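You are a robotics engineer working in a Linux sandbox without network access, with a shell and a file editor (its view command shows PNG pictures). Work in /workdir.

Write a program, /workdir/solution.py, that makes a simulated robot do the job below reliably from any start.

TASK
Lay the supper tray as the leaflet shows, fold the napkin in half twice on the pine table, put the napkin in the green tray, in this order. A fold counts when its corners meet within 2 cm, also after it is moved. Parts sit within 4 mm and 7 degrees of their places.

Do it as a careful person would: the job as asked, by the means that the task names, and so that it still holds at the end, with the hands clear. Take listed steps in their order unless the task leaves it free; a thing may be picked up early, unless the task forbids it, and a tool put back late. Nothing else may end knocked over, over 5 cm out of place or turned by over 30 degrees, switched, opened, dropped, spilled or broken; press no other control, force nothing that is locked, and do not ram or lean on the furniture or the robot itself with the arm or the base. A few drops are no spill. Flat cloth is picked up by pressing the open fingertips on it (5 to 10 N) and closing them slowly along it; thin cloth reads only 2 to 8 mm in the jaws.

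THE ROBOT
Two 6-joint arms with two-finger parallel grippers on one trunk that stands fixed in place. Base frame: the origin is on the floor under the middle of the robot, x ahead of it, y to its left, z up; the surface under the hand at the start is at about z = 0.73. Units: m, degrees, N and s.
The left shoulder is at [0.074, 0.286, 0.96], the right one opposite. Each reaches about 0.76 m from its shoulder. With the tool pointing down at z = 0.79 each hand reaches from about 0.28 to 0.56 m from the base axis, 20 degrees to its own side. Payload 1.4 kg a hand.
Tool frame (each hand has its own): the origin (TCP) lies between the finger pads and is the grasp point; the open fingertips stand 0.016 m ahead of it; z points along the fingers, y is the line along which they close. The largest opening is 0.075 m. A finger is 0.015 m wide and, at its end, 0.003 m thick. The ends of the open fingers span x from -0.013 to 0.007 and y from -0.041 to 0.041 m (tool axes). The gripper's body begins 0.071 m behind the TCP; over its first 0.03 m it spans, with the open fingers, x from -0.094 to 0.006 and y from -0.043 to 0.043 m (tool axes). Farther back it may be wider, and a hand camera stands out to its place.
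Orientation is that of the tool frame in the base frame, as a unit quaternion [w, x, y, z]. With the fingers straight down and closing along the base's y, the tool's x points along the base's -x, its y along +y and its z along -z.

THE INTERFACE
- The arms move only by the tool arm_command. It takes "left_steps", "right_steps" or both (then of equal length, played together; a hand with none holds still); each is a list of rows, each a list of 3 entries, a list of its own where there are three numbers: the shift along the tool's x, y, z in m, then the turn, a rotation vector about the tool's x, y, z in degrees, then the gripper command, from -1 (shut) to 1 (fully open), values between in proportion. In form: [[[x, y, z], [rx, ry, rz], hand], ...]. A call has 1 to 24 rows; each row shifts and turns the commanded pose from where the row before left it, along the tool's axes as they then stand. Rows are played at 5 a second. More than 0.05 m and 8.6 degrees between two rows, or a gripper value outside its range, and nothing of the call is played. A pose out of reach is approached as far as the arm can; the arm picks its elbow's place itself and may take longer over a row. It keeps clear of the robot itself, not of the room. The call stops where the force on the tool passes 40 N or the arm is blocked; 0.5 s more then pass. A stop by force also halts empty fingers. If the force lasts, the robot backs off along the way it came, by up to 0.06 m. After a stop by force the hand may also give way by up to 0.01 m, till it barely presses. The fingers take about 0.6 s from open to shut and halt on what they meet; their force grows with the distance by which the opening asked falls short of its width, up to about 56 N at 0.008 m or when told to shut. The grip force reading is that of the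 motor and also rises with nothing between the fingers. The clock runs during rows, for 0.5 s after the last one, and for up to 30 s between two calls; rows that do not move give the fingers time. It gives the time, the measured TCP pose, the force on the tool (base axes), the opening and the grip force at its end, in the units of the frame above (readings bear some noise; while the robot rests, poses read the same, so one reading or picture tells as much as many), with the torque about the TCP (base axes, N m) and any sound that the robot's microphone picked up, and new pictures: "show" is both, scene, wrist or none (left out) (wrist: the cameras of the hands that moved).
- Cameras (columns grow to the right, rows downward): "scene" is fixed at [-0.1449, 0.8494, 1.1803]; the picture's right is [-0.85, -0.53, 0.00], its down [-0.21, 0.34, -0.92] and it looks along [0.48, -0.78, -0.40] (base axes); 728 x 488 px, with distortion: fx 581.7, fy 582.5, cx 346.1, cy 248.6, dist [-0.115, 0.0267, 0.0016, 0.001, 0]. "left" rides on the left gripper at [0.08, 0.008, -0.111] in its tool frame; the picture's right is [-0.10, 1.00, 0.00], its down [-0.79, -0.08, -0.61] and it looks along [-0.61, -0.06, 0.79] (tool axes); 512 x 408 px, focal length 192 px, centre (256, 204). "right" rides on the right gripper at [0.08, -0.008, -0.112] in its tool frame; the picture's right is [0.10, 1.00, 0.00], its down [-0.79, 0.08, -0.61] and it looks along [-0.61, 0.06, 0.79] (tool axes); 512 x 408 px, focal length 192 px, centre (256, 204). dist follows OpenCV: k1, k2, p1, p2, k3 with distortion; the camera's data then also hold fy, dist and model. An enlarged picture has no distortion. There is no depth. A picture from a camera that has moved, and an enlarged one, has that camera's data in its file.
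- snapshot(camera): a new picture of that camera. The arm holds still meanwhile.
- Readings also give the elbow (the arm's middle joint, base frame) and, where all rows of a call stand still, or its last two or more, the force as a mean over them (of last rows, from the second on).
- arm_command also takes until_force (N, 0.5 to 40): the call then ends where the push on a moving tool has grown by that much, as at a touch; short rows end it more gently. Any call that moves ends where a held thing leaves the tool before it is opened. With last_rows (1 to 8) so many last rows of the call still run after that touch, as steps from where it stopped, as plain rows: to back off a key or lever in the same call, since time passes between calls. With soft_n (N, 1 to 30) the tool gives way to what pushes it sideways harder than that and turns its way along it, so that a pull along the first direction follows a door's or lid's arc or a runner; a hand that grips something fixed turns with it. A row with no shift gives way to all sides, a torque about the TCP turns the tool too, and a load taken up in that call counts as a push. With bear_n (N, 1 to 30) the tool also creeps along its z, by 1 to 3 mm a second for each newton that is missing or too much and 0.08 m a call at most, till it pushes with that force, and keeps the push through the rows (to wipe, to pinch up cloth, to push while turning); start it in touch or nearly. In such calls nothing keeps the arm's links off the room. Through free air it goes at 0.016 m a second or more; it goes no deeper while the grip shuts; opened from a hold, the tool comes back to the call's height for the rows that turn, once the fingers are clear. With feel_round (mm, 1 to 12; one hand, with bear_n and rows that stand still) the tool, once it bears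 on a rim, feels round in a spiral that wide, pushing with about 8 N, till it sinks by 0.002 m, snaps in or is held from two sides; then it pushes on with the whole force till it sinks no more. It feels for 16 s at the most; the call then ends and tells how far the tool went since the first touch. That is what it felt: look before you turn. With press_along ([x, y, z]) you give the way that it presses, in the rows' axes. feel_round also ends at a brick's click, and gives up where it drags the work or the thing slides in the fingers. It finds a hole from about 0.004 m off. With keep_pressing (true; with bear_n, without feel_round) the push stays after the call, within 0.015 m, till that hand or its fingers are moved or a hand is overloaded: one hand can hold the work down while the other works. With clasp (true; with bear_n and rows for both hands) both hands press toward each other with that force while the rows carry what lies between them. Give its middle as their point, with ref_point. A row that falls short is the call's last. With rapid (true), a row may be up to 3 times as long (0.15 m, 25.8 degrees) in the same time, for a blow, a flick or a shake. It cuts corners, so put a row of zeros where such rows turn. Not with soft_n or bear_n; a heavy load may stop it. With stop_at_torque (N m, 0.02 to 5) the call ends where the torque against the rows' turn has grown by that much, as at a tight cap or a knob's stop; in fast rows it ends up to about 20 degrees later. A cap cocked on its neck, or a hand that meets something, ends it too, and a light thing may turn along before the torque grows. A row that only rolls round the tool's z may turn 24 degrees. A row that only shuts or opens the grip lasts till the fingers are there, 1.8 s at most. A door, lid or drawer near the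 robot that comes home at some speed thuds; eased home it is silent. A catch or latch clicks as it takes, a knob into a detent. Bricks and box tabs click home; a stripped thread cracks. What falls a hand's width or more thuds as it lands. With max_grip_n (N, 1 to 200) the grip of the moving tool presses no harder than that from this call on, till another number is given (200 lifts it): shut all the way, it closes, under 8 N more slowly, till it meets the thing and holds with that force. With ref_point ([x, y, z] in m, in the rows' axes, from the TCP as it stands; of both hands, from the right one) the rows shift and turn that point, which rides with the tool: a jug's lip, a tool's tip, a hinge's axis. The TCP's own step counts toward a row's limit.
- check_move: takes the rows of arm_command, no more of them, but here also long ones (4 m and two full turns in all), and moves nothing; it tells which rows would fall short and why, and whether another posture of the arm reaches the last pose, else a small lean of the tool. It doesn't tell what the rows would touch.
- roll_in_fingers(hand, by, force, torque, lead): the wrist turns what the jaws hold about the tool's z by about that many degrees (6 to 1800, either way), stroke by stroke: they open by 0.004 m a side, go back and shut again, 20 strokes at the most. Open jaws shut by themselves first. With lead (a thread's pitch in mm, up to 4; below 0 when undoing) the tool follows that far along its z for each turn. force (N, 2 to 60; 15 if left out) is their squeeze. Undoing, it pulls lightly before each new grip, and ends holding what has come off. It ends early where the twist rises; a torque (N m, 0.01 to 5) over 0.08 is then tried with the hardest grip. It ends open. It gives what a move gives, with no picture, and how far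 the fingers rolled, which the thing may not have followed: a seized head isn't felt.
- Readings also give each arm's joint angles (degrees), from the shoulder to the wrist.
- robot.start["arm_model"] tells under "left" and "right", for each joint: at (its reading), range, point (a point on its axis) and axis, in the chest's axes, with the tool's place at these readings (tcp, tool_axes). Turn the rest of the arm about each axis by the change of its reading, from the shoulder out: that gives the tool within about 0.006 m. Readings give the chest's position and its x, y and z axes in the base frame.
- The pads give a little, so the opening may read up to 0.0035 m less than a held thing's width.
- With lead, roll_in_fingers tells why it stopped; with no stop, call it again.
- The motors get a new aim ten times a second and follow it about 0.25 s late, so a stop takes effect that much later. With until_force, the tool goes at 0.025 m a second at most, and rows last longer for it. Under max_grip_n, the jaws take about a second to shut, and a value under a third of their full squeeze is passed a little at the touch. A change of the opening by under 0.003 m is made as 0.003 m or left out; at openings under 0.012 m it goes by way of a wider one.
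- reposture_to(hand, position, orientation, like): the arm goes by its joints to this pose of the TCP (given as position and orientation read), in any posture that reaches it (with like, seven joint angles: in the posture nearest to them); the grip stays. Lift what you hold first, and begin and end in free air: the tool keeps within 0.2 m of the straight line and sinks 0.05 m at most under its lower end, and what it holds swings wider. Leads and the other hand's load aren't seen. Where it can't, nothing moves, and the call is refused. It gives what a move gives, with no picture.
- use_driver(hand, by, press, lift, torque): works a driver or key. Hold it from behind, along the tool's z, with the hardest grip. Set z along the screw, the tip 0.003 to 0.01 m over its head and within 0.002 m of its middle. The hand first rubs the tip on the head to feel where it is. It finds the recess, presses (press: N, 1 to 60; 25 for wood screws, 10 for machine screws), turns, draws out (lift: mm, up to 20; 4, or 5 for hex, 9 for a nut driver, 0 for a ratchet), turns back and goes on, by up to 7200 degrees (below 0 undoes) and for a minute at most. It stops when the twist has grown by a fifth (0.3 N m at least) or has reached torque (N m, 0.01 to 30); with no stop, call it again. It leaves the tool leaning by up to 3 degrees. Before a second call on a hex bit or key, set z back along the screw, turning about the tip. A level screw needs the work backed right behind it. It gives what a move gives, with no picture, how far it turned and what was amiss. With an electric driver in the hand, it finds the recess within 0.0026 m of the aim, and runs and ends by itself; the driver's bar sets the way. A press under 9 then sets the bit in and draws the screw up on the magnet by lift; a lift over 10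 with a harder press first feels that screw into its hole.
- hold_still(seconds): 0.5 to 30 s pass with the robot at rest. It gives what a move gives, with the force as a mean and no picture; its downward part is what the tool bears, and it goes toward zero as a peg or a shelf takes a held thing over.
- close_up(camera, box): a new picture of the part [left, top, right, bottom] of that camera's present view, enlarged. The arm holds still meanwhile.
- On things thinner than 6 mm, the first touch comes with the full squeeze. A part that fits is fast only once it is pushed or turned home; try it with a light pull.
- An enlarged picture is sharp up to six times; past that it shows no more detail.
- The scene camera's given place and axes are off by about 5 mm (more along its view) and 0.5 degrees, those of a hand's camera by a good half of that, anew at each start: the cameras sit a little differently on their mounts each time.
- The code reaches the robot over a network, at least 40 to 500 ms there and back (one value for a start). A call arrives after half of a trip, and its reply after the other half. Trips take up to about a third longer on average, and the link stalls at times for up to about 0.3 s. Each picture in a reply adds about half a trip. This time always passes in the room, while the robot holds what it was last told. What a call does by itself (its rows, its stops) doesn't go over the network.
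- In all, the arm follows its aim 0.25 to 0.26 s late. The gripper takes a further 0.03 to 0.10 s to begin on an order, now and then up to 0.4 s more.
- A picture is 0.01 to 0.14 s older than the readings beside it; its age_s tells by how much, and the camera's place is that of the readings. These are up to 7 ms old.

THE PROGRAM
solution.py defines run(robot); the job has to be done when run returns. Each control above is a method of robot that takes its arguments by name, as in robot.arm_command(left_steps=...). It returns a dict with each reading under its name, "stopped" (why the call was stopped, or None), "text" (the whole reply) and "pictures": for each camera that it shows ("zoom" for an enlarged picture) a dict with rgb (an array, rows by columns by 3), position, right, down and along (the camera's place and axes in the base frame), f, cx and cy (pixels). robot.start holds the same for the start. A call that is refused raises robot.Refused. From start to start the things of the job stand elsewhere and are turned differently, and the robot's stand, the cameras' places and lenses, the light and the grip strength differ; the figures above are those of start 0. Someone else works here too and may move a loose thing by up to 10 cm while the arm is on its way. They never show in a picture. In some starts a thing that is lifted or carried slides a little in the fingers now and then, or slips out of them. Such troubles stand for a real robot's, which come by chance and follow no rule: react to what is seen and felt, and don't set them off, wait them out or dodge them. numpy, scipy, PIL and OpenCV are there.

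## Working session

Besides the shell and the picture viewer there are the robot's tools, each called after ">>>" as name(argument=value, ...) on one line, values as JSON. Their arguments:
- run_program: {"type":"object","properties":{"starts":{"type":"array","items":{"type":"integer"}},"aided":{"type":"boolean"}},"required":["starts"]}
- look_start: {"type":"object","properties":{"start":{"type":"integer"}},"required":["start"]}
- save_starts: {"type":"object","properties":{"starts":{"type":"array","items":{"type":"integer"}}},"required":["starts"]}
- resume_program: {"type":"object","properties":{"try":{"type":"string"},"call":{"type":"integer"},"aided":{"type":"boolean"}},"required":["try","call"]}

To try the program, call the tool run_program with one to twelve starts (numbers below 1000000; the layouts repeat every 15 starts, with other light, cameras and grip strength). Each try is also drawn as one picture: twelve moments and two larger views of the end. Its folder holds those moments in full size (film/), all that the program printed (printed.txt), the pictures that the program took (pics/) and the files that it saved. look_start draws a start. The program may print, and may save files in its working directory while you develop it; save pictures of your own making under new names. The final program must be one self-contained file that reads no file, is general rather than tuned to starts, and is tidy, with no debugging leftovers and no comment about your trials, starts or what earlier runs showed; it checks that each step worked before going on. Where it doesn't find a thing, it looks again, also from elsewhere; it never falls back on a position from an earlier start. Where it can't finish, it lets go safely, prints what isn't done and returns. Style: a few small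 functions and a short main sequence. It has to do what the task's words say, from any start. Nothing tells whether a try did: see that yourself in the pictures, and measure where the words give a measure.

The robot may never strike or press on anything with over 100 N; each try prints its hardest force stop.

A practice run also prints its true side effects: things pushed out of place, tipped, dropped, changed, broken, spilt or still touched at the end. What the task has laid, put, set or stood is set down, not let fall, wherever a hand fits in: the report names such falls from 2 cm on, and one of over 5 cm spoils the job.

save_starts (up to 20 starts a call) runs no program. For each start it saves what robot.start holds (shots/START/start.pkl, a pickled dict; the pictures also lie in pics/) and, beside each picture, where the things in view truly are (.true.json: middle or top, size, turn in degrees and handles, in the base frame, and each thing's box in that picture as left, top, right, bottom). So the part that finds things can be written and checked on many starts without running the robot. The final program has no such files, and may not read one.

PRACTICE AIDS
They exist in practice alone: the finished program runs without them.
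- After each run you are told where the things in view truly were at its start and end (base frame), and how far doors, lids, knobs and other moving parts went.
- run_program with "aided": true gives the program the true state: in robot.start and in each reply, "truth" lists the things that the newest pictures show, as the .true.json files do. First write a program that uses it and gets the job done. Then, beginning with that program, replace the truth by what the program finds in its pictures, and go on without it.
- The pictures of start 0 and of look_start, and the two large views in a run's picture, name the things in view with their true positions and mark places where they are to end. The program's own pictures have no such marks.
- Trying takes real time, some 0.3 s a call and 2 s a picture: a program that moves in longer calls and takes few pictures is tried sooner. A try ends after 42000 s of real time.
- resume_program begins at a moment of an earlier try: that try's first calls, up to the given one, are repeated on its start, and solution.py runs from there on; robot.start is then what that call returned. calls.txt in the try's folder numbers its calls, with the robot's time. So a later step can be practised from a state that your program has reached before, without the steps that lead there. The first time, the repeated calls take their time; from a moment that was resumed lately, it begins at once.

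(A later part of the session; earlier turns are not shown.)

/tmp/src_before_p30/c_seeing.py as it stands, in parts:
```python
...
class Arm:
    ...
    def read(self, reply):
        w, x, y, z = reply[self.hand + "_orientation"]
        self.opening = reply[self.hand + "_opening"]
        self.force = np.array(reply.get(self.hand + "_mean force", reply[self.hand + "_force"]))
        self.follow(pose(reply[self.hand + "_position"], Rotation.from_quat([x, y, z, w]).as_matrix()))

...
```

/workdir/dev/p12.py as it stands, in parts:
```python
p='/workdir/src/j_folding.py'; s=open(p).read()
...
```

```bash
cd /workdir; grep -n "NAPKIN\|napkin\|NOTE\|HELD\|corners\|drift" runs/122_start655/out.txt | cut -c1-260 | head -70; cat dev/t134.py | head -40
```

```text
253:   corners [[700, 106], [393, 132], [358, -183], [670, -222]] [1, 0, 1, 1]
254:  napkin seen [[0.669, -0.227, 0.731], [0.698, 0.095, 0.731], [0.385, 0.123, 0.751], [0.356, -0.188, 0.741]] 0.768 1.0
255:   NOTE spread [ 32. -41.   7.] gain 175 slack 8 [0, 2] 
260:   NOTE above [-3. -3.  0.] [ 2. -2.  5.]
262:   drift press [-0.3 -4.2  5.7][-0.2 -0.1 -0.3] [ 0.8 -1.6  3.3][-0.1  0.  -0.2]
264:   drift ease [2.1 6.6 5. ][ 0.9 -0.2  0.8] [-3.2  8.1  2.9][0.8 0.7 0.5]
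271:   corners [[728, 81], [411, 94], [402, -231], [721, -244]] [1, 0, 1, 1]
272:  napkin seen [[0.72, -0.249, 0.731], [0.727, 0.073, 0.731], [0.408, 0.089, 0.731], [0.399, -0.234, 0.731]] 0.734 1.0
273:   NOTE spread [-5. -8.  1.] gain 8 slack 4 [0, 2] 
278:   NOTE above [-3. -4.  3.] [-1.  0.  6.]
280:   drift press [-2.8 -3.1  4.9][-0.1  0.4 -0.4] [-1.2 -0.6  2.7][-0.1  0.2 -0.1]
282:   drift ease [6.4 3.9 4.4][-0.3 -1.1  0.5] [ 1.3 10.3  3.1][ 0.9 -0.7  0.5]
289:   corners [[727, 79], [413, 93], [399, -233], [717, -248]] [1, 1, 1, 1]
290:  napkin seen [[0.718, -0.252, 0.731], [0.725, 0.07, 0.731], [0.409, 0.087, 0.731], [0.397, -0.235, 0.731]] 0.736 1.0
291:   NOTE spread [-4. -7.  2.] gain 8 slack 3 [0, 2] 
460:   NOTE squeeze 11.0 0.4
494:   NOTE strip [ 0.186 -0.138] 12
500:   corners [[727, 79], [413, 93], [399, -233], [717, -248]] [1, 0, 1, 1]
501:  napkin seen [[0.718, -0.252, 0.731], [0.725, 0.07, 0.731], [0.409, 0.087, 0.731], [0.397, -0.235, 0.731]] 0.736 1.0
502:   NOTE spread [-3. -5.  2.] gain 6 slack 3 [0, 2] 
507:   NOTE above [ 0. -1.  4.] [1. 2. 5.]
509:   drift press [ 0.7 -1.8  4.2][ 0.  -0.1 -0.3] [0.3 1.4 4.1][ 0.1 -0.2  0.2]
511:   drift ease [8.9 1.8 4.5][-0.2 -1.3  0.1] [-3.1  8.2  3.3][0.4 0.5 0.4]
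518:   corners [[722, 79], [411, 88], [400, -237], [719, -246]] [1, 1, 1, 1]
519:  napkin seen [[0.721, -0.251, 0.731], [0.721, 0.071, 0.731], [0.409, 0.083, 0.731], [0.398, -0.24, 0.731]] 0.741 1.0
520:   NOTE spread [-3. -5.  1.] gain 5 slack 4 [0, 2] 
532:   NOTE above [-1. -3. -0.] [ 1. -0.  2.]
534:   drift press [-1.2 -0.7  4.1][0.4 0.6 0.3] [-0.4  0.9  2.2][-0.3  0.4 -0.1]
536:  napkin gathered [[0.705, -0.254, 0.731], [0.71, 0.068, 0.731], [0.426, 0.081, 0.731], [0.415, -0.242, 0.731]] 0.75 0.92
537:   drift ease [-2.8 -4.8  0.9][-0.9  0.5 -0.1] [ 0.5 -0.5  0.7][-0.2  0.1 -0.2]
542:   HELD [1.7, 1.7] [6.7, 11.9]
543:  napkin pinched [[0.693, -0.26, 0.731], [0.717, 0.061, 0.731], [0.431, 0.086, 0.731], [0.412, -0.237, 0.731]] 0.751 0.92
549:   NOTE strip run 16
573:   corners [[612, 24], [440, 1], [510, -320], [665, -300]] [1, 1, 1, 1]
574:  napkin seen [[0.663, -0.304, 0.731], [0.61, 0.014, 0.731], [0.571, 0.03, 0.732], [0.66, -0.28, 0.731]] 0.745 0.55
575:  napkin FOLD1 [[0.663, -0.304, 0.731], [0.61, 0.014, 0.731], [0.571, 0.03, 0.732], [0.66, -0.28, 0.731]] 0.745 0.55
580:   NOTE ends [-144.    9.]
585:   NOTE above [ 2. -1.  4.]
587:   drift press [-1.3 -0.3 -1.4][-0.3  0.4  0.1]
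589:   drift ease [-1.3 -0.3 -1.4][-0.3  0.4  0.1]
595:   NOTE above [ 1. -2.  2.]
597:   drift press [-1.  -2.4 -1.3][-0.3  0.3  0.1]
599:   drift ease [-1.  -2.4 -1.3][-0.3  0.3  0.1]
605:   NOTE above [ 2. -1. -0.]
607:   drift press [-0.9 -0.8 -0.8][-0.1  0.2  0. ]
609:   drift ease [-0.9 -0.8 -0.8][-0.1  0.2  0. ]
615:   NOTE above [-2. -0. -1.]
617:   drift press [-0.1  0.6 -0.5][0.1 0.2 0.2]
619:   drift ease [-0.1  0.6 -0.5][0.1 0.2 0.2]
621:  napkin pressed [[0.659, -0.299, 0.731], [0.592, 0.016, 0.731], [0.562, 0.031, 0.732], [0.656, -0.278, 0.731]] 0.743 0.54
625:   NOTE end -11 14
627:   NOTE above [ 3. -2.  1.]
629:   drift press [-0.7 -1.9  2.8][-0.4  0.7  0.2]
632:   drift ease [0.  1.9 0.1][ 0.3 -0.   0.1]
638:   HELD [2.0] [4.9]
641:  napkin scooped [[0.656, -0.289, 0.731], [0.588, 0.019, 0.743], [0.554, 0.031, 0.734], [0.654, -0.268, 0.731]] 0.746 0.53
646:   NOTE end -3 3
648:   NOTE above [ 1. -1.  4.]
650:   drift press [-2.  -2.4  0.2][-0.4  0.5 -0.1]
653:   drift ease [-0.6  1.4 -0.2][0.  0.1 0.1]
659:   HELD [2.0] [5.8]
662:  napkin scooped [[0.655, -0.281, 0.731], [0.586, 0.025, 0.749], [0.542, 0.026, 0.731], [0.652, -0.262, 0.731]] 0.761 0.51
670:   NOTE end -2 18
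671:   NOTE surplus 0.0
675:  napkin down [[0.655, -0.284, 0.731], [0.646, -0.27, 0.769], [0.598, -0.215, 0.752], [0.652, -0.264, 0.731]] 0.778 0.26
683:   NOTE ends [ -5. 165.]
684:   NOTE gaps [-24. -16.  -8.   0.]
685:  napkin wings [[0.655, -0.284, 0.731], [0.655, -0.284, 0.735], [0.619, -0.284, 0.751], [0.652, -0.264, 0.731]] 0.763 0.27
695:   NOTE ends [  0. 166.]
696:   NOTE gaps []
import glob,re,sys,itertools,numpy as np
runs=[int(a) for a in sys.argv[1:]] or (79,89,98,99,100,105,106,115)
for f in sorted(glob.glob('/workdir/runs/*_start*/out.txt')):
    run=int(f.split('/')[-2][:3])
    if run not in runs: continue
    t=open(f,errors='ignore').read(); s=int(f.split('start')[1].split('/')[0])
    g=lambda k:[np.array(eval(x))*1e3 for x in re.findall(r'napkin %s (\[\[.*\]\])'%k,t)]
    T=g('TRAY') or g('FOLD2')
    if not T: print(run,s,'L%d'%(s%15),'no fold 2'); continue
    q=T[-1]; d=max(np.linalg.norm(q[i]-q[j]) for i,j in itertools.combinations(range(4),2))
    if d<=20: continue
    a=g('FOLD1')[-1]; b=g('FOLD2')[-1]
    r=lambda v:'(%3.0f %3.0f %2.0f)'%tuple(v)
    seg=t[t.index('napkin pressed'):t.index('napkin FOLD2')]
    print(run,s,'L%-2d'%(s%15),'d=%2.0f'%d,'F1 c1-c2',r(a[1]-a[2]),'c0-c3',r(a[0]-a[3]),'| F2 rel c3: c0',r(b[0]-b[3]),'c1',r(b[1]-b[3]),'c2',r(b[2]-b[3]),'holds',' '.join(re.findall(r'HELD \[([\d.]+)\]',seg)))
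```

```bash
cd /workdir/dev; cat > t153.py <<'E'
import glob,re,sys,itertools,numpy as np
rows=[]
for f in sorted(glob.glob('/workdir/runs/*_start*/out.txt')):
    run=int(f.split('/')[-2][:3])
    if run not in (79,89,98,99,100,105,106,115,122): continue
    t=open(f,errors='ignore').read(); s=int(f.split('start')[1].split('/')[0])
    g=lambda k:[np.array(eval(x))*1e3 for x in re.findall(r'napkin %s (\[\[.*\]\])'%k,t)]
    if not g('FOLD1') or not g('pinched'): continue
    a=g('FOLD1')[0]; p=g('pinched')[-1]
    ey=(a[1]-a[0]); ey[2]=0; ey/=np.linalg.norm(ey); ex=np.array([ey[1],-ey[0],0]); R=np.array([ex,ey])
    m=re.findall(r'NOTE strip \[\s*(\S+)\s+(\S+)\s*\] (\S+)',t)[-1]; rn=re.findall(r'strip run (\d+)',t)[-1]
    hold=re.findall(r'HELD \[([\d.]+), ([\d.]+)\] \[([-\d.]+), ([-\d.]+)\]',t)[-1]
    T=g('TRAY') or g('FOLD2'); d=max(np.linalg.norm(T[-1][i]-T[-1][j]) for i,j in itertools.combinations(range(4),2)) if T else -1
    yaw0=np.degrees(np.arctan2(-(p[1]-p[0]+p[2]-p[3])[0],(p[1]-p[0]+p[2]-p[3])[1]))
    rows.append((s%15,run,s,R@(a[2]-a[1]),R@(a[3]-a[0]),float(m[1])*1e3-p[:,1].mean(),float(m[2])-yaw0,rn,hold,d,p[:,0].mean(),a[:2,0].mean()))
for r in sorted(rows,key=lambda r:r[:2]):
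    print('L%-2d %d_%d c2-c1 (%3.0f %3.0f) c3-c0 (%3.0f %3.0f) dy %4.0f dyaw %3.0f run %2s hold %s x0 %3.0f hem %3.0f end %2.0f'%(r[0],r[1],r[2],*r[3],*r[4],r[5],r[6],r[7],' '.join(r[8]),r[10],r[11],r[9]), '<<<' if max(np.linalg.norm(r[3]),np.linalg.norm(r[4]))>15 else '')
E
python3 t153.py
```

```text
L0  89_345 c2-c1 (  2   6) c3-c0 ( -1   8) dy -150 dyaw   5 run 40 hold 1.9 1.6 9.6 14.1 x0 536 hem 598 end 17 
L0  100_405 c2-c1 (  3   6) c3-c0 ( -2   6) dy -150 dyaw   6 run 40 hold 1.8 1.8 12.3 8.3 x0 534 hem 598 end 10 
L0  105_435 c2-c1 (  0   6) c3-c0 ( -2   6) dy -152 dyaw   7 run 40 hold 1.8 1.8 13.3 8.6 x0 532 hem 598 end 14 
L1  89_346 c2-c1 ( -6   8) c3-c0 (  1   8) dy -130 dyaw  -1 run 40 hold 1.8 1.7 9.5 11.3 x0 524 hem 545 end 16 
L1  100_406 c2-c1 ( -6   9) c3-c0 ( -3   8) dy -139 dyaw  -5 run 40 hold 1.8 1.8 12.7 10.5 x0 519 hem 544 end 14 
L1  105_436 c2-c1 ( -6   8) c3-c0 ( -2   7) dy -131 dyaw  -3 run 40 hold 2.0 2.0 11.5 10.8 x0 521 hem 546 end 12 
L2  98_347 c2-c1 (-14   8) c3-c0 ( -5   9) dy -106 dyaw   1 run 10 hold 1.8 1.8 12.2 11.4 x0 478 hem 596 end 18 <<<
L2  98_362 c2-c1 ( -6  10) c3-c0 (  4  13) dy  -92 dyaw  -3 run 40 hold 1.7 1.7 12.6 10.2 x0 566 hem 595 end 14 
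L2  105_422 c2-c1 (-45  17) c3-c0 ( -2  21) dy -109 dyaw   0 run  9 hold 1.9 1.7 11.9 12.4 x0 484 hem 592 end 50 <<<
L2  105_437 c2-c1 (  1   3) c3-c0 ( -3   2) dy -105 dyaw   1 run 13 hold 1.7 1.7 9.8 11.7 x0 484 hem 592 end 12 
L2  106_422 c2-c1 (-19   8) c3-c0 ( -5  10) dy -106 dyaw   0 run  8 hold 1.9 1.7 11.7 12.0 x0 481 hem 594 end 33 <<<
L2  122_647 c2-c1 (-10   5) c3-c0 ( -8   8) dy -106 dyaw  -1 run  7 hold 1.7 1.7 12.3 8.8 x0 482 hem 596 end 12 
L2  122_662 c2-c1 (-13   5) c3-c0 ( -5   6) dy -107 dyaw  -0 run  3 hold 1.9 1.9 11.0 11.5 x0 482 hem 596 end 11 
L3  98_348 c2-c1 (-17  16) c3-c0 ( -2  16) dy -170 dyaw   3 run 40 hold 1.8 1.8 13.9 9.0 x0 466 hem 542 end 18 <<<
L3  98_363 c2-c1 ( -4   8) c3-c0 ( -4   8) dy -163 dyaw   2 run 40 hold 1.9 1.9 10.0 8.7 x0 466 hem 547 end 14 
L4  79_304 c2-c1 (  0   7) c3-c0 ( -3  11) dy -128 dyaw  -0 run 15 hold 1.9 1.6 10.5 13.0 x0 550 hem 644 end 10 
L4  79_319 c2-c1 (-12   0) c3-c0 ( -9  11) dy -104 dyaw   8 run 13 hold 1.9 1.9 9.0 6.2 x0 560 hem 641 end 25 
L4  79_334 c2-c1 ( -8   1) c3-c0 ( -5   7) dy -118 dyaw   6 run 13 hold 2.0 1.8 5.4 11.8 x0 562 hem 642 end 20 
L4  98_349 c2-c1 (-10   5) c3-c0 ( -1  12) dy -108 dyaw   8 run 15 hold 1.9 1.9 8.6 11.1 x0 560 hem 642 end -1 
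L4  98_364 c2-c1 ( -6   3) c3-c0 ( -0   6) dy -114 dyaw   9 run 13 hold 1.8 1.8 10.4 14.4 x0 562 hem 636 end 17 
L4  98_379 c2-c1 (-14  11) c3-c0 (  1  16) dy -142 dyaw   8 run 15 hold 1.9 1.9 9.6 10.2 x0 562 hem 637 end 16 <<<
L4  99_394 c2-c1 ( -7   5) c3-c0 ( -5   8) dy -134 dyaw   3 run 14 hold 1.6 2.0 10.2 6.6 x0 553 hem 642 end 12 
L4  105_439 c2-c1 ( -1   2) c3-c0 ( -5   7) dy -135 dyaw   4 run 15 hold 1.8 1.8 8.3 7.5 x0 553 hem 638 end 18 
L4  106_409 c2-c1 ( -6   0) c3-c0 (  1  10) dy -112 dyaw   9 run 15 hold 1.9 1.6 7.9 12.6 x0 560 hem 642 end 16 
L4  115_409 c2-c1 ( -9   6) c3-c0 ( -5  10) dy -126 dyaw   4 run 17 hold 1.9 1.9 12.9 10.3 x0 563 hem 642 end 65 
L4  115_469 c2-c1 ( -5   9) c3-c0 ( -6  13) dy -128 dyaw   2 run 15 hold 1.7 1.7 10.5 11.8 x0 555 hem 641 end 17 
L4  115_529 c2-c1 ( -4   3) c3-c0 ( -5   9) dy -131 dyaw   4 run 15 hold 1.8 2.0 10.0 11.2 x0 553 hem 644 end 19 
L4  115_544 c2-c1 ( -4   8) c3-c0 (  1  13) dy -138 dyaw   6 run 13 hold 1.8 1.8 11.7 11.7 x0 552 hem 640 end 12 
L4  115_604 c2-c1 ( -5   4) c3-c0 ( -4   8) dy -134 dyaw   4 run 14 hold 1.7 1.7 11.0 11.7 x0 558 hem 638 end 36 
L4  115_619 c2-c1 ( -7   2) c3-c0 ( -6   9) dy -133 dyaw   4 run 13 hold 1.8 1.8 10.0 8.4 x0 552 hem 644 end 76 
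L4  115_634 c2-c1 ( -4   1) c3-c0 ( -5   9) dy -137 dyaw   3 run 14 hold 1.8 1.6 11.2 10.4 x0 552 hem 642 end 37 
L4  122_649 c2-c1 (  0   6) c3-c0 ( -5   8) dy -127 dyaw   3 run 15 hold 1.7 1.7 7.6 8.3 x0 558 hem 634 end 12 
L4  122_664 c2-c1 ( -6   6) c3-c0 ( -4   5) dy -122 dyaw   9 run 16 hold 1.8 1.8 8.6 9.3 x0 560 hem 632 end 16 
L5  89_335 c2-c1 ( -5   7) c3-c0 ( -2   7) dy -156 dyaw  10 run  0 hold 1.8 1.8 10.7 8.5 x0 562 hem 658 end 12 
L5  98_350 c2-c1 ( -6   9) c3-c0 (  0   7) dy -161 dyaw  10 run  0 hold 1.7 1.7 12.8 9.4 x0 565 hem 653 end 15 
L5  99_380 c2-c1 ( -5   8) c3-c0 ( -2   8) dy -158 dyaw   9 run  0 hold 1.7 1.7 10.8 8.0 x0 564 hem 654 end 14 
L5  100_395 c2-c1 ( -5   9) c3-c0 ( -3   9) dy -160 dyaw   9 run  0 hold 1.9 1.6 6.0 12.6 x0 566 hem 656 end 13 
L5  105_440 c2-c1 ( -7   7) c3-c0 ( -4   8) dy -158 dyaw  10 run  0 hold 1.5 1.7 9.7 6.6 x0 563 hem 656 end 15 
L5  122_650 c2-c1 (  1   5) c3-c0 ( -2   5) dy -156 dyaw   9 run  1 hold 1.8 1.8 11.2 12.7 x0 564 hem 650 end 17 
L6  79_291 c2-c1 ( -5   3) c3-c0 ( -6   5) dy  -85 dyaw  12 run 40 hold 1.8 1.8 8.0 9.5 x0 534 hem 588 end 14 
L6  89_336 c2-c1 ( -2   8) c3-c0 ( -2   9) dy  -81 dyaw  13 run 40 hold 1.8 1.8 13.6 10.3 x0 534 hem 591 end 37 
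L6  98_351 c2-c1 ( -2   6) c3-c0 ( -5   6) dy  -87 dyaw  10 run 40 hold 1.9 1.9 11.2 7.7 x0 532 hem 590 end 11 
L6  99_381 c2-c1 ( -0   7) c3-c0 ( -0   7) dy  -84 dyaw  15 run 40 hold 1.7 1.7 10.9 10.5 x0 533 hem 588 end 10 
L6  100_396 c2-c1 ( -1   6) c3-c0 ( -4   6) dy  -84 dyaw  11 run 40 hold 1.9 1.9 5.3 8.7 x0 518 hem 586 end 13 
L6  106_411 c2-c1 ( -1   7) c3-c0 ( -3   7) dy  -84 dyaw  13 run 40 hold 1.6 1.8 11.1 11.1 x0 533 hem 590 end 13 
L6  115_411 c2-c1 (  1   6) c3-c0 ( -4   6) dy  -84 dyaw  15 run 40 hold 1.8 1.8 8.3 8.1 x0 538 hem 584 end 13 
L7  79_292 c2-c1 ( -3   6) c3-c0 ( -5   7) dy -155 dyaw  12 run  1 hold 1.8 1.8 9.6 10.5 x0 516 hem 650 end 17 
L7  89_337 c2-c1 ( -4   5) c3-c0 ( -5   7) dy -159 dyaw  12 run  0 hold 1.8 1.8 11.1 11.4 x0 516 hem 652 end 17 
L7  100_397 c2-c1 ( -3   6) c3-c0 ( -4   7) dy -154 dyaw  11 run  3 hold 1.5 1.9 11.2 9.1 x0 518 hem 650 end 33 
L7  105_427 c2-c1 ( -4   5) c3-c0 ( -5   6) dy -158 dyaw  12 run  1 hold 1.8 1.8 7.2 8.1 x0 518 hem 650 end 15 
L7  105_442 c2-c1 (  0   6) c3-c0 ( -1   7) dy -156 dyaw  11 run  3 hold 1.8 1.8 8.0 8.5 x0 515 hem 643 end 19 
L7  105_457 c2-c1 ( -6   7) c3-c0 ( -5   9) dy -158 dyaw  11 run  3 hold 1.7 1.7 13.6 9.7 x0 519 hem 648 end 15 
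L7  106_397 c2-c1 ( -3   6) c3-c0 ( -2   5) dy -158 dyaw  12 run  3 hold 1.9 1.9 13.3 10.4 x0 520 hem 650 end 14 
L7  106_442 c2-c1 (  1   6) c3-c0 ( -2   6) dy -154 dyaw  12 run  3 hold 1.8 1.8 9.3 9.3 x0 517 hem 644 end 10 
L7  106_457 c2-c1 ( -5   6) c3-c0 ( -4   7) dy -152 dyaw  11 run  2 hold 1.7 1.7 7.6 8.9 x0 520 hem 650 end 14 
L7  115_427 c2-c1 ( -4   7) c3-c0 ( -5   8) dy -158 dyaw  11 run  1 hold 1.8 1.8 9.4 11.2 x0 519 hem 654 end 24 
L7  122_652 c2-c1 ( -2   4) c3-c0 ( -4   6) dy -150 dyaw  11 run  2 hold 1.8 1.8 12.3 13.5 x0 517 hem 652 end 14 
L7  122_667 c2-c1 ( -2   5) c3-c0 ( -2   7) dy -154 dyaw  12 run  3 hold 1.8 1.8 11.1 12.1 x0 517 hem 650 end 19 
L8  89_338 c2-c1 ( -5   9) c3-c0 (  1   8) dy -144 dyaw   2 run 40 hold 1.8 1.8 12.1 10.8 x0 460 hem 548 end 34 
L8  98_353 c2-c1 ( -3   7) c3-c0 ( -3   6) dy -144 dyaw   1 run 40 hold 1.8 1.8 9.9 12.1 x0 460 hem 548 end 15 
L8  99_383 c2-c1 ( -6   6) c3-c0 ( -4   5) dy -147 dyaw   0 run 40 hold 1.7 1.7 10.0 10.3 x0 465 hem 548 end 47 
L8  100_398 c2-c1 ( -4   6) c3-c0 ( -2   7) dy -145 dyaw   0 run 40 hold 1.6 1.6 11.8 10.5 x0 460 hem 548 end 13 
L8  106_458 c2-c1 ( -1   7) c3-c0 ( -2   7) dy -145 dyaw   2 run 40 hold 1.6 1.8 10.1 7.7 x0 458 hem 542 end 19 
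L8  122_653 c2-c1 ( -2   8) c3-c0 (  1   8) dy -146 dyaw   0 run 40 hold 1.8 1.8 10.8 10.4 x0 463 hem 543 end 13 
L9  79_294 c2-c1 ( -8   6) c3-c0 ( -5   7) dy -157 dyaw  13 run  0 hold 1.9 1.5 8.0 13.4 x0 553 hem 653 end 12 
L9  79_309 c2-c1 (-32  -2) c3-c0 ( -5   8) dy -146 dyaw  13 run  0 hold 1.6 1.8 13.0 13.3 x0 549 hem 650 end 30 <<<
L9  89_339 c2-c1 ( -2   7) c3-c0 ( -3  12) dy -151 dyaw  11 run  1 hold 1.8 1.8 12.9 11.7 x0 553 hem 653 end 14 
L9  99_384 c2-c1 ( -6   9) c3-c0 ( -1   8) dy -152 dyaw  15 run  0 hold 1.8 1.8 12.0 10.4 x0 552 hem 652 end 15 
L9  100_399 c2-c1 ( -1   5) c3-c0 ( -1   6) dy -154 dyaw  11 run  0 hold 1.8 1.8 12.3 8.5 x0 551 hem 648 end 12 
L9  106_459 c2-c1 ( -2   8) c3-c0 (  0   9) dy -154 dyaw  13 run  0 hold 1.8 1.8 12.6 12.0 x0 553 hem 650 end 12 
L9  122_654 c2-c1 (-10   8) c3-c0 ( -7  14) dy -162 dyaw  12 run  0 hold 1.8 1.8 14.1 10.1 x0 557 hem 656 end 23 <<<
L10 79_295 c2-c1 ( -5   6) c3-c0 ( -3  19) dy  -63 dyaw  12 run 16 hold 1.5 1.5 11.9 13.0 x0 551 hem 634 end 18 <<<
L10 89_340 c2-c1 ( -6   8) c3-c0 ( -1  10) dy  -51 dyaw  13 run 18 hold 1.7 1.7 10.0 12.9 x0 561 hem 636 end 16 
L10 98_355 c2-c1 ( -9   7) c3-c0 (  1   9) dy  -46 dyaw  10 run 16 hold 1.7 1.9 11.7 9.7 x0 557 hem 630 end 12 
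L10 99_385 c2-c1 ( -2   7) c3-c0 (  0   6) dy  -48 dyaw  13 run 17 hold 1.6 1.6 12.5 8.8 x0 558 hem 629 end 10 
L10 100_400 c2-c1 (  1   7) c3-c0 (  1   7) dy  -48 dyaw  14 run 17 hold 1.9 1.5 10.7 12.6 x0 561 hem 630 end 25 
L10 106_400 c2-c1 ( -3  10) c3-c0 (  2   9) dy  -50 dyaw  13 run 16 hold 1.5 1.5 10.2 13.3 x0 564 hem 630 end 19 
L10 106_460 c2-c1 ( -1   7) c3-c0 (  4   7) dy  -50 dyaw  14 run 16 hold 1.7 1.7 12.7 9.5 x0 556 hem 630 end 10 
L10 115_400 c2-c1 (-42  27) c3-c0 (  1  32) dy  -54 dyaw  15 run 17 hold 1.5 1.5 12.1 16.2 x0 569 hem 631 end 30 <<<
L10 122_655 c2-c1 (-36  22) c3-c0 (  1  24) dy  -50 dyaw  16 run 16 hold 1.7 1.7 6.7 11.9 x0 563 hem 636 end 45 <<<
L11 79_296 c2-c1 ( -6   6) c3-c0 ( -9   6) dy -174 dyaw   2 run 40 hold 1.7 1.7 10.4 8.7 x0 459 hem 550 end 15 
L11 89_341 c2-c1 ( -6   6) c3-c0 ( -6   6) dy -173 dyaw   3 run 40 hold 1.8 1.8 9.1 9.9 x0 459 hem 550 end 13 
L11 99_386 c2-c1 ( -4   7) c3-c0 ( -1   6) dy -173 dyaw   3 run 40 hold 1.9 1.9 8.6 8.9 x0 458 hem 543 end 14 
L11 100_401 c2-c1 ( -3   6) c3-c0 (  0   6) dy -176 dyaw   2 run 40 hold 1.8 1.7 10.2 12.4 x0 457 hem 547 end 13 
L12 89_342 c2-c1 ( -2   9) c3-c0 (  1   9) dy  -27 dyaw   2 run 40 hold 1.9 1.9 10.5 10.3 x0 531 hem 540 end 12 
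L12 98_357 c2-c1 ( -3   7) c3-c0 ( -4   7) dy  -21 dyaw  -0 run 40 hold 1.7 1.7 9.0 11.8 x0 531 hem 544 end 14 
L12 99_387 c2-c1 ( -3   7) c3-c0 (  0   7) dy  -28 dyaw   2 run 40 hold 1.9 1.9 7.8 9.2 x0 534 hem 539 end 12 
L12 100_402 c2-c1 (  0   5) c3-c0 ( -5   6) dy  -29 dyaw   1 run 40 hold 1.8 1.8 7.9 12.8 x0 532 hem 547 end 18 
L12 105_432 c2-c1 ( -3   7) c3-c0 ( -5   7) dy  -24 dyaw   2 run 40 hold 1.8 1.8 11.8 11.9 x0 531 hem 547 end 15 
L13 89_343 c2-c1 ( -5   7) c3-c0 (  0   7) dy -159 dyaw  -0 run 40 hold 1.6 1.6 10.2 12.2 x0 473 hem 548 end 13 
L13 99_388 c2-c1 ( -2   7) c3-c0 (  2   8) dy -158 dyaw  -0 run 40 hold 1.7 1.7 10.7 12.8 x0 475 hem 550 end 16 
L13 100_403 c2-c1 ( -3   7) c3-c0 ( -3   7) dy -156 dyaw  -1 run 40 hold 1.9 1.9 11.6 10.3 x0 470 hem 546 end 17 
L13 105_433 c2-c1 ( -2   7) c3-c0 (  1   8) dy -157 dyaw  -1 run 40 hold 1.8 1.8 9.8 12.0 x0 474 hem 542 end 67 
L13 106_433 c2-c1 ( -3   8) c3-c0 (  3   9) dy -159 dyaw  -1 run 40 hold 1.8 1.8 8.4 12.6 x0 474 hem 546 end 11 
L13 115_433 c2-c1 ( -2   4) c3-c0 ( -5   7) dy -157 dyaw  -3 run 40 hold 1.8 1.8 10.1 11.5 x0 476 hem 548 end 12 
L13 122_658 c2-c1 ( -5   9) c3-c0 ( -3   8) dy -157 dyaw   0 run 40 hold 1.7 1.7 13.3 12.9 x0 473 hem 543 end 24 
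L14 79_299 c2-c1 ( -5   7) c3-c0 ( -0   8) dy  -56 dyaw   8 run 40 hold 1.8 1.8 12.5 11.6 x0 526 hem 590 end 12 
L14 89_344 c2-c1 ( -2   6) c3-c0 ( -3   7) dy  -54 dyaw   8 run 40 hold 1.6 1.8 11.2 10.6 x0 528 hem 588 end 12 
L14 99_389 c2-c1 (-18  15) c3-c0 ( -2  15) dy  -54 dyaw   8 run 40 hold 1.8 1.8 12.7 9.2 x0 528 hem 587 end 19 <<<
L14 100_404 c2-c1 ( -6   7) c3-c0 ( -1   8) dy  -54 dyaw   9 run 40 hold 2.0 1.8 9.9 11.0 x0 524 hem 590 end 14 
L14 105_434 c2-c1 ( -5   7) c3-c0 ( -2   7) dy  -55 dyaw   8 run 40 hold 1.7 1.7 14.5 13.4 x0 527 hem 590 end 13 
```

```bash
cd /workdir/dev; cat > t154.py <<'E'
import glob,re,sys,itertools,numpy as np
rows=[]
for f in sorted(glob.glob('/workdir/runs/*_start*/out.txt')):
    run=int(f.split('/')[-2][:3])
    if run not in (89,98,99,100,105,106,115,122): continue
    t=open(f,errors='ignore').read(); s=int(f.split('start')[1].split('/')[0])
    g=lambda k:[np.array(eval(x))*1e3 for x in re.findall(r'napkin %s (\[\[.*\]\])'%k,t)]
    if not g('FOLD1') or not g('pinched'): continue
    a=g('FOLD1')[0]; p=g('pinched')[-1]; ga=g('gathered')[-1]
    i=t.rindex('napkin gathered'); se=np.array(eval(re.findall(r'napkin seen (\[\[.*\]\])',t[:i])[-1]))*1e3
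    ey=(a[1]-a[0]); ey[2]=0; ey/=np.linalg.norm(ey); ex=np.array([ey[1],-ey[0],0]); R=np.array([ex,ey])
    sides=re.findall(r'side (left|right) (-?\d+) (-?\d+)',t[:t.index('napkin FOLD1')])[-4:]
    L=lambda q:(np.linalg.norm(q[1]-q[2]),np.linalg.norm(q[0]-q[3]))
    n=len(g('pinched'))
    d=R@(a[2]-a[1])
    rows.append((d[0],'L%-2d %d_%d c2-c1 (%3.0f %3.0f) c3-c0 (%3.0f %3.0f)'%(s%15,run,s,*d,*(R@(a[3]-a[0]))),'len0 %3.0f %3.0f'%L(se),'pinched %3.0f %3.0f'%L(p),' | '.join(' '.join(x[1:]) for x in sides),'n',n, 'moved c1 %3.0f c2 %3.0f'%((ga-se)[1,0],(ga-se)[2,0])))
rows.sort()
for r in rows[:24]+rows[24::5]: print(*r[1:])
E
python3 t154.py
```

```text
L2  105_422 c2-c1 (-45  17) c3-c0 ( -2  21) len0 320 319 pinched 263 284 -166 156 | -165 160 | -132 137 | -144 140 n 1 moved c1 -15 c2  19
L10 115_400 c2-c1 (-42  27) c3-c0 (  1  32) len0 315 323 pinched 277 287 -164 161 | -161 164 | -86 145 | -147 140 n 1 moved c1 -16 c2  18
L10 122_655 c2-c1 (-36  22) c3-c0 (  1  24) len0 312 323 pinched 287 282 -162 156 | -160 163 | -81 148 | -145 139 n 1 moved c1 -11 c2  17
L2  106_422 c2-c1 (-19   8) c3-c0 ( -5  10) len0 316 311 pinched 284 280 -164 153 | -165 157 | -148 140 | -150 140 n 3 moved c1 -22 c2  11
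L14 99_389 c2-c1 (-18  15) c3-c0 ( -2  15) len0 320 322 pinched 285 282 -166 162 | -161 162 | -146 144 | -145 139 n 1 moved c1 -18 c2  14
L3  98_348 c2-c1 (-17  16) c3-c0 ( -2  16) len0 321 319 pinched 283 281 -164 158 | -160 162 | -143 143 | -145 141 n 1 moved c1 -18 c2  17
L4  98_379 c2-c1 (-14  11) c3-c0 (  1  16) len0 317 320 pinched 245 283 -166 158 | -160 170 | -114 145 | -149 140 n 1 moved c1 -15 c2  15
L2  98_347 c2-c1 (-14   8) c3-c0 ( -5   9) len0 321 320 pinched 284 278 -166 157 | -165 161 | -147 140 | -145 139 n 1 moved c1 -12 c2  12
L2  122_662 c2-c1 (-13   5) c3-c0 ( -5   6) len0 320 320 pinched 286 277 -166 156 | -161 162 | -148 141 | -145 140 n 1 moved c1 -17 c2  12
L4  98_349 c2-c1 (-10   5) c3-c0 ( -1  12) len0 316 318 pinched 281 281 -172 160 | -159 162 | -155 144 | -146 138 n 1 moved c1 -17 c2  11
L9  122_654 c2-c1 (-10   8) c3-c0 ( -7  14) len0 308 324 pinched 281 281 -163 155 | -158 164 | -146 141 | -144 141 n 1 moved c1 -13 c2  11
L2  122_647 c2-c1 (-10   5) c3-c0 ( -8   8) len0 320 320 pinched 286 278 -168 155 | -163 162 | -149 143 | -148 140 n 2 moved c1 -18 c2  12
L4  115_409 c2-c1 ( -9   6) c3-c0 ( -5  10) len0 308 316 pinched 282 278 -161 155 | -161 165 | -150 143 | -147 139 n 2 moved c1 -19 c2  13
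L10 98_355 c2-c1 ( -9   7) c3-c0 (  1   9) len0 320 320 pinched 286 283 -168 158 | -161 161 | -73 140 | -152 138 n 2 moved c1 -19 c2  14
L4  99_394 c2-c1 ( -7   5) c3-c0 ( -5   8) len0 309 319 pinched 285 277 -168 153 | -162 171 | -149 145 | -147 139 n 1 moved c1 -17 c2   7
L5  105_440 c2-c1 ( -7   7) c3-c0 ( -4   8) len0 323 323 pinched 287 280 -165 157 | -161 163 | -144 140 | -145 139 n 1 moved c1 -16 c2  12
L4  115_619 c2-c1 ( -7   2) c3-c0 ( -6   9) len0 307 318 pinched 282 277 -171 151 | -163 166 | -157 145 | -147 141 n 1 moved c1 -16 c2   6
L14 100_404 c2-c1 ( -6   7) c3-c0 ( -1   8) len0 322 320 pinched 288 283 -167 164 | -160 161 | -148 148 | -146 139 n 1 moved c1 -17 c2  15
L2  98_362 c2-c1 ( -6  10) c3-c0 (  4  13) len0 317 290 pinched 285 265 -164 157 | -158 169 | -147 141 | -141 134 n 1 moved c1 -16 c2  13
L1  100_406 c2-c1 ( -6   9) c3-c0 ( -3   8) len0 321 321 pinched 283 282 -163 159 | -160 164 | -147 140 | -144 142 n 1 moved c1 -18 c2  17
L4  106_409 c2-c1 ( -6   0) c3-c0 (  1  10) len0 314 319 pinched 281 279 -166 160 | -160 163 | -151 142 | -145 139 n 1 moved c1 -19 c2  12
L8  99_383 c2-c1 ( -6   6) c3-c0 ( -4   5) len0 322 321 pinched 289 282 -164 158 | -161 163 | -146 146 | -145 139 n 1 moved c1 -18 c2  16
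L1  89_346 c2-c1 ( -6   8) c3-c0 (  1   8) len0 320 323 pinched 286 280 -165 157 | -162 164 | -144 145 | -147 141 n 1 moved c1 -17 c2  14
L11 89_341 c2-c1 ( -6   6) c3-c0 ( -6   6) len0 318 321 pinched 287 283 -162 158 | -160 164 | -146 143 | -146 142 n 1 moved c1 -15 c2  14
L7  105_457 c2-c1 ( -6   7) c3-c0 ( -5   9) len0 319 321 pinched 285 282 -165 157 | -160 165 | -147 142 | -146 141 n 1 moved c1 -15 c2  13
L4  98_364 c2-c1 ( -6   3) c3-c0 ( -0   6) len0 314 322 pinched 282 279 -164 159 | -164 165 | -149 144 | -149 138 n 1 moved c1 -18 c2  14
L5  89_335 c2-c1 ( -5   7) c3-c0 ( -2   7) len0 323 322 pinched 286 280 -166 156 | -162 164 | -144 138 | -145 137 n 1 moved c1 -18 c2  13
L5  100_395 c2-c1 ( -5   9) c3-c0 ( -3   9) len0 323 322 pinched 286 282 -163 157 | -162 162 | -146 140 | -145 140 n 1 moved c1 -15 c2  13
L3  98_363 c2-c1 ( -4   8) c3-c0 ( -4   8) len0 321 318 pinched 287 280 -165 159 | -160 162 | -147 145 | -145 141 n 1 moved c1 -15 c2  16
L4  115_529 c2-c1 ( -4   3) c3-c0 ( -5   9) len0 316 318 pinched 282 278 -168 158 | -160 166 | -152 143 | -149 140 n 1 moved c1 -19 c2  10
L13 100_403 c2-c1 ( -3   7) c3-c0 ( -3   7) len0 321 319 pinched 287 281 -163 157 | -158 163 | -149 142 | -145 140 n 1 moved c1 -17 c2  14
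L12 98_357 c2-c1 ( -3   7) c3-c0 ( -4   7) len0 319 322 pinched 287 281 -159 161 | -159 165 | -148 144 | -145 141 n 1 moved c1 -16 c2  15
L8  122_653 c2-c1 ( -2   8) c3-c0 (  1   8) len0 322 320 pinched 287 281 -164 158 | -160 160 | -146 142 | -146 138 n 1 moved c1 -17 c2  12
L9  106_459 c2-c1 ( -2   8) c3-c0 (  0   9) len0 314 323 pinched 284 281 -162 158 | -160 163 | -144 141 | -145 140 n 1 moved c1 -10 c2  17
L10 106_460 c2-c1 ( -1   7) c3-c0 (  4   7) len0 319 322 pinched 284 279 -165 160 | -160 164 | -87 136 | -146 136 n 1 moved c1 -15 c2  16
L6  99_381 c2-c1 ( -0   7) c3-c0 ( -0   7) len0 307 319 pinched 284 279 -156 159 | -160 160 | -55 144 | -145 139 n 1 moved c1 -12 c2  12
L10 100_400 c2-c1 (  1   7) c3-c0 (  1   7) len0 315 321 pinched 287 282 -164 158 | -159 162 | -87 142 | -146 137 n 1 moved c1 -14 c2  16
L0  89_345 c2-c1 (  2   6) c3-c0 ( -1   8) len0 321 320 pinched 287 280 -167 159 | -161 163 | -148 144 | -143 142 n 1 moved c1 -16 c2  16
```

```bash
cd /workdir/dev; cat > t155.py <<'E'
import glob,re,sys,itertools,numpy as np
for f in sorted(glob.glob('/workdir/runs/*_start*/out.txt')):
    run=int(f.split('/')[-2][:3])
    if run not in (89,98,99,100,105,106,115,122): continue
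    t=open(f,errors='ignore').read(); s=int(f.split('start')[1].split('/')[0])
    if s%15 not in map(int,sys.argv[1:]) or 'napkin FOLD1' not in t: continue
    t0=t[:t.index('napkin FOLD1')]
    a=np.array(eval(re.findall(r'napkin FOLD1 (\[\[.*\]\])',t)[0]))*1e3
    print('L%d %d_%d'%(s%15,run,s),'c2-c1',np.round((a[2]-a[1])[:2]))
    for m in re.finditer(r'napkin seen (\[\[.*\]\]).*\n\s+NOTE spread (.*)|NOTE strip \[|Trying the first.*',t0):
        if m[1]:
            q=np.array(eval(m[1]))*1e3
            print('    c1 %3.0f %3.0f c2 %3.0f %3.0f %2.0f len %3.0f %3.0f'%(*q[1,:2],*q[2,:2],q[2,2]-730,np.linalg.norm(q[1]-q[2]),np.linalg.norm(q[0]-q[3])),m[2])
        else: print('   ',m[0][:50])
E
python3 t155.py 10 9
```

```text
L9 89_339 c2-c1 [-3.  7.]
    c1 719 184 c2 404 191 38 len 317 323 [  3. -22.   4.] gain 61 slack 38 [1, 2] 
    c1 710 184 c2 390 190 20 len 321 322 [  6. -18.   2.] gain 26 slack 4 [0, 2] 
    c1 716 170 c2 397 180  1 len 319 323 [-3. -3.  1.] gain 6 slack 5 [0, 2] 
    NOTE strip [
    c1 716 170 c2 397 180  1 len 319 323 [-3. -3.  1.] gain 6 slack 4 [0, 2] 
L10 89_340 c2-c1 [-7.  7.]
    c1 698  95 c2 385 123 21 len 315 316 [ 31. -42.   6.] gain 172 slack 10 [0, 2] 
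    c1 725  69 c2 408  86  1 len 317 321 [-4. -6.  2.] gain 7 slack 3 [0, 2] 
    NOTE strip [
    c1 725  69 c2 408  86  1 len 317 321 [-3. -6.  2.] gain 7 slack 5 [0, 2] 
L10 98_355 c2-c1 [-10.   5.]
    c1 697  96 c2 384 123 21 len 315 315 [ 30. -43.   6.] gain 173 slack 8 [0, 2] 
    c1 728  68 c2 409  88  1 len 320 322 [-4. -5.  2.] gain 7 slack 1 [0, 2] 
    c1 724  68 c2 409  85  1 len 315 322 [-5. -4.  2.] gain 6 slack 0 [0, 2] 
    NOTE strip [
    c1 724  68 c2 409  85  1 len 315 322 [-5. -4.  2.] gain 6 slack -1 [0, 2] 
    Trying the first fold again: its middle line was m
    c1 719  62 c2 416  86  1 len 304 306 [-0. -4.  4.] gain 14 slack 11 [1, 3] 
    c1 716  75 c2 396  68  1 len 320 320 [-4. -1. -1.] gain 3 slack 1 [0, 2] 
L9 99_384 c2-c1 [-7.  8.]
    c1 719 184 c2 404 191 38 len 317 323 [  7. -31.   6.] gain 103 slack 3 [0, 2] 
    c1 723 167 c2 407 186  1 len 317 323 [-7. -5.  2.] gain 10 slack 2 [0, 2] 
    c1 720 162 c2 400 181  1 len 321 322 [-2. -1.  3.] gain 7 slack 0 [0, 2] 
    NOTE strip [
    c1 720 162 c2 400 181  1 len 321 322 [-2. -1.  3.] gain 7 slack 0 [0, 2] 
L10 99_385 c2-c1 [-3.  7.]
    c1 698  95 c2 385 123 21 len 315 316 [ 30. -41.   6.] gain 170 slack 7 [0, 2] 
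    c1 726  70 c2 407  88  1 len 320 322 [-5. -5.  2.] gain 6 slack 2 [0, 2] 
    c1 717  72 c2 407  84  1 len 310 323 [-2. -5.  1.] gain 5 slack 3 [0, 2] 
    NOTE strip [
    c1 717  72 c2 407  84  1 len 310 323 [-2. -5.  2.] gain 5 slack 2 [0, 2] 
    Trying the first fold again: the napkin is rucked
    c1 706  80 c2 400  80  1 len 306 324 [ 2. -8.  0.] gain 6 slack 6 [0, 2] 
    c1 725  67 c2 404  79  1 len 321 323 [-5. -0.  2.] gain 3 slack -2 [0, 2] 
L9 100_399 c2-c1 [-2.  5.]
    c1 719 185 c2 404 192 38 len 317 323 [  3. -32.   6.] gain 101 slack 6 [0, 2] 
    c1 714 169 c2 397 185  1 len 317 322 [ 1. -5.  2.] gain 10 slack 3 [0, 2] 
    NOTE strip [
    c1 714 169 c2 397 185  1 len 317 322 [ 2. -3.  2.] gain 6 slack 5 [0, 2] 
    c1 715 169 c2 397 179  1 len 318 321 [-3. -3.  1.] gain 4 slack 3 [0, 2] 
L10 100_400 c2-c1 [-1.  7.]
    c1 698  95 c2 385 123 21 len 315 316 [ 31. -43.   6.] gain 175 slack 6 [0, 2] 
    c1 726  67 c2 411  84  1 len 315 321 [-6. -4.  2.] gain 6 slack 2 [0, 2] 
    NOTE strip [
    c1 726  67 c2 411  84  1 len 315 321 [-6. -4.  2.] gain 6 slack 3 [0, 2] 
L10 106_400 c2-c1 [-5.  9.]
    c1 698  95 c2 385 123 21 len 315 316 [ 31. -41.   7.] gain 174 slack 7 [0, 2] 
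    c1 727  71 c2 409  84  1 len 318 322 [-8. -6.  1.] gain 8 slack 0 [0, 2] 
    NOTE strip [
    c1 727  71 c2 409  84  1 len 318 322 [-7. -6.  1.] gain 7 slack 0 [0, 2] 
L9 106_459 c2-c1 [-3.  8.]
    c1 719 184 c2 404 191 38 len 317 323 [  7. -32.   6.] gain 101 slack 5 [0, 2] 
    c1 718 168 c2 404 185  1 len 314 323 [-4. -4.  2.] gain 9 slack 6 [0, 2] 
    NOTE strip [
    c1 718 168 c2 404 185  1 len 314 323 [-4. -3.  2.] gain 8 slack 5 [0, 2] 
L10 106_460 c2-c1 [-3.  7.]
    c1 698  95 c2 385 123 21 len 315 316 [ 31. -41.   6.] gain 173 slack 8 [0, 2] 
    c1 729  70 c2 410  91  1 len 320 322 [-6. -7.  2.] gain 9 slack 2 [0, 2] 
    c1 725  67 c2 406  81  1 len 319 322 [-4. -2.  2.] gain 3 slack 1 [0, 2] 
    NOTE strip [
    c1 725  67 c2 406  81  1 len 319 322 [-4. -1.  2.] gain 4 slack 3 [0, 2] 
L10 115_400 c2-c1 [-47.  17.]
    c1 698  95 c2 385 123 21 len 315 316 [ 31. -40.   7.] gain 172 slack 6 [0, 2] 
    c1 727  70 c2 409  87  1 len 318 321 [-6. -5.  2.] gain 6 slack 0 [0, 2] 
    c1 726  68 c2 411  82  1 len 315 323 [-6. -2.  2.] gain 5 slack 1 [0, 2] 
    NOTE strip [
    c1 726  68 c2 411  82  1 len 315 323 [-7. -2.  2.] gain 5 slack 0 [0, 2] 
L9 122_654 c2-c1 [-11.   6.]
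    c1 719 184 c2 404 191 38 len 317 323 [  4. -30.   6.] gain 100 slack 6 [0, 2] 
    c1 715 169 c2 402 190  4 len 314 323 [-0. -6.  2.] gain 11 slack 6 [0, 2] caught
    c1 713 181 c2 399 197 11 len 315 303 [ 11. -25.   8.] gain 113 slack 0 [1, 3] 
    c1 714 179 c2 405 193 12 len 310 322 [  0. -13.   3.] gain 17 slack 10 [0, 2] 
    c1 712 174 c2 404 179 12 len 308 324 [-4. -3.  1.] gain 4 slack 11 [0, 2] 
    NOTE strip [
    c1 712 174 c2 404 179 12 len 308 324 [-3. -4.  1.] gain 5 slack 10 [0, 2] 
L10 122_655 c2-c1 [-39.  16.]
    c1 698  95 c2 385 123 21 len 315 316 [ 32. -41.   7.] gain 175 slack 8 [0, 2] 
    c1 727  73 c2 408  89  1 len 319 321 [-5. -8.  1.] gain 8 slack 4 [0, 2] 
    c1 725  70 c2 409  87  1 len 316 321 [-4. -7.  2.] gain 8 slack 3 [0, 2] 
    NOTE strip [
    c1 725  70 c2 409  87  1 len 316 321 [-3. -5.  2.] gain 6 slack 3 [0, 2] 
    c1 721  71 c2 409  83  1 len 312 323 [-3. -5.  1.] gain 5 slack 4 [0, 2] 
```

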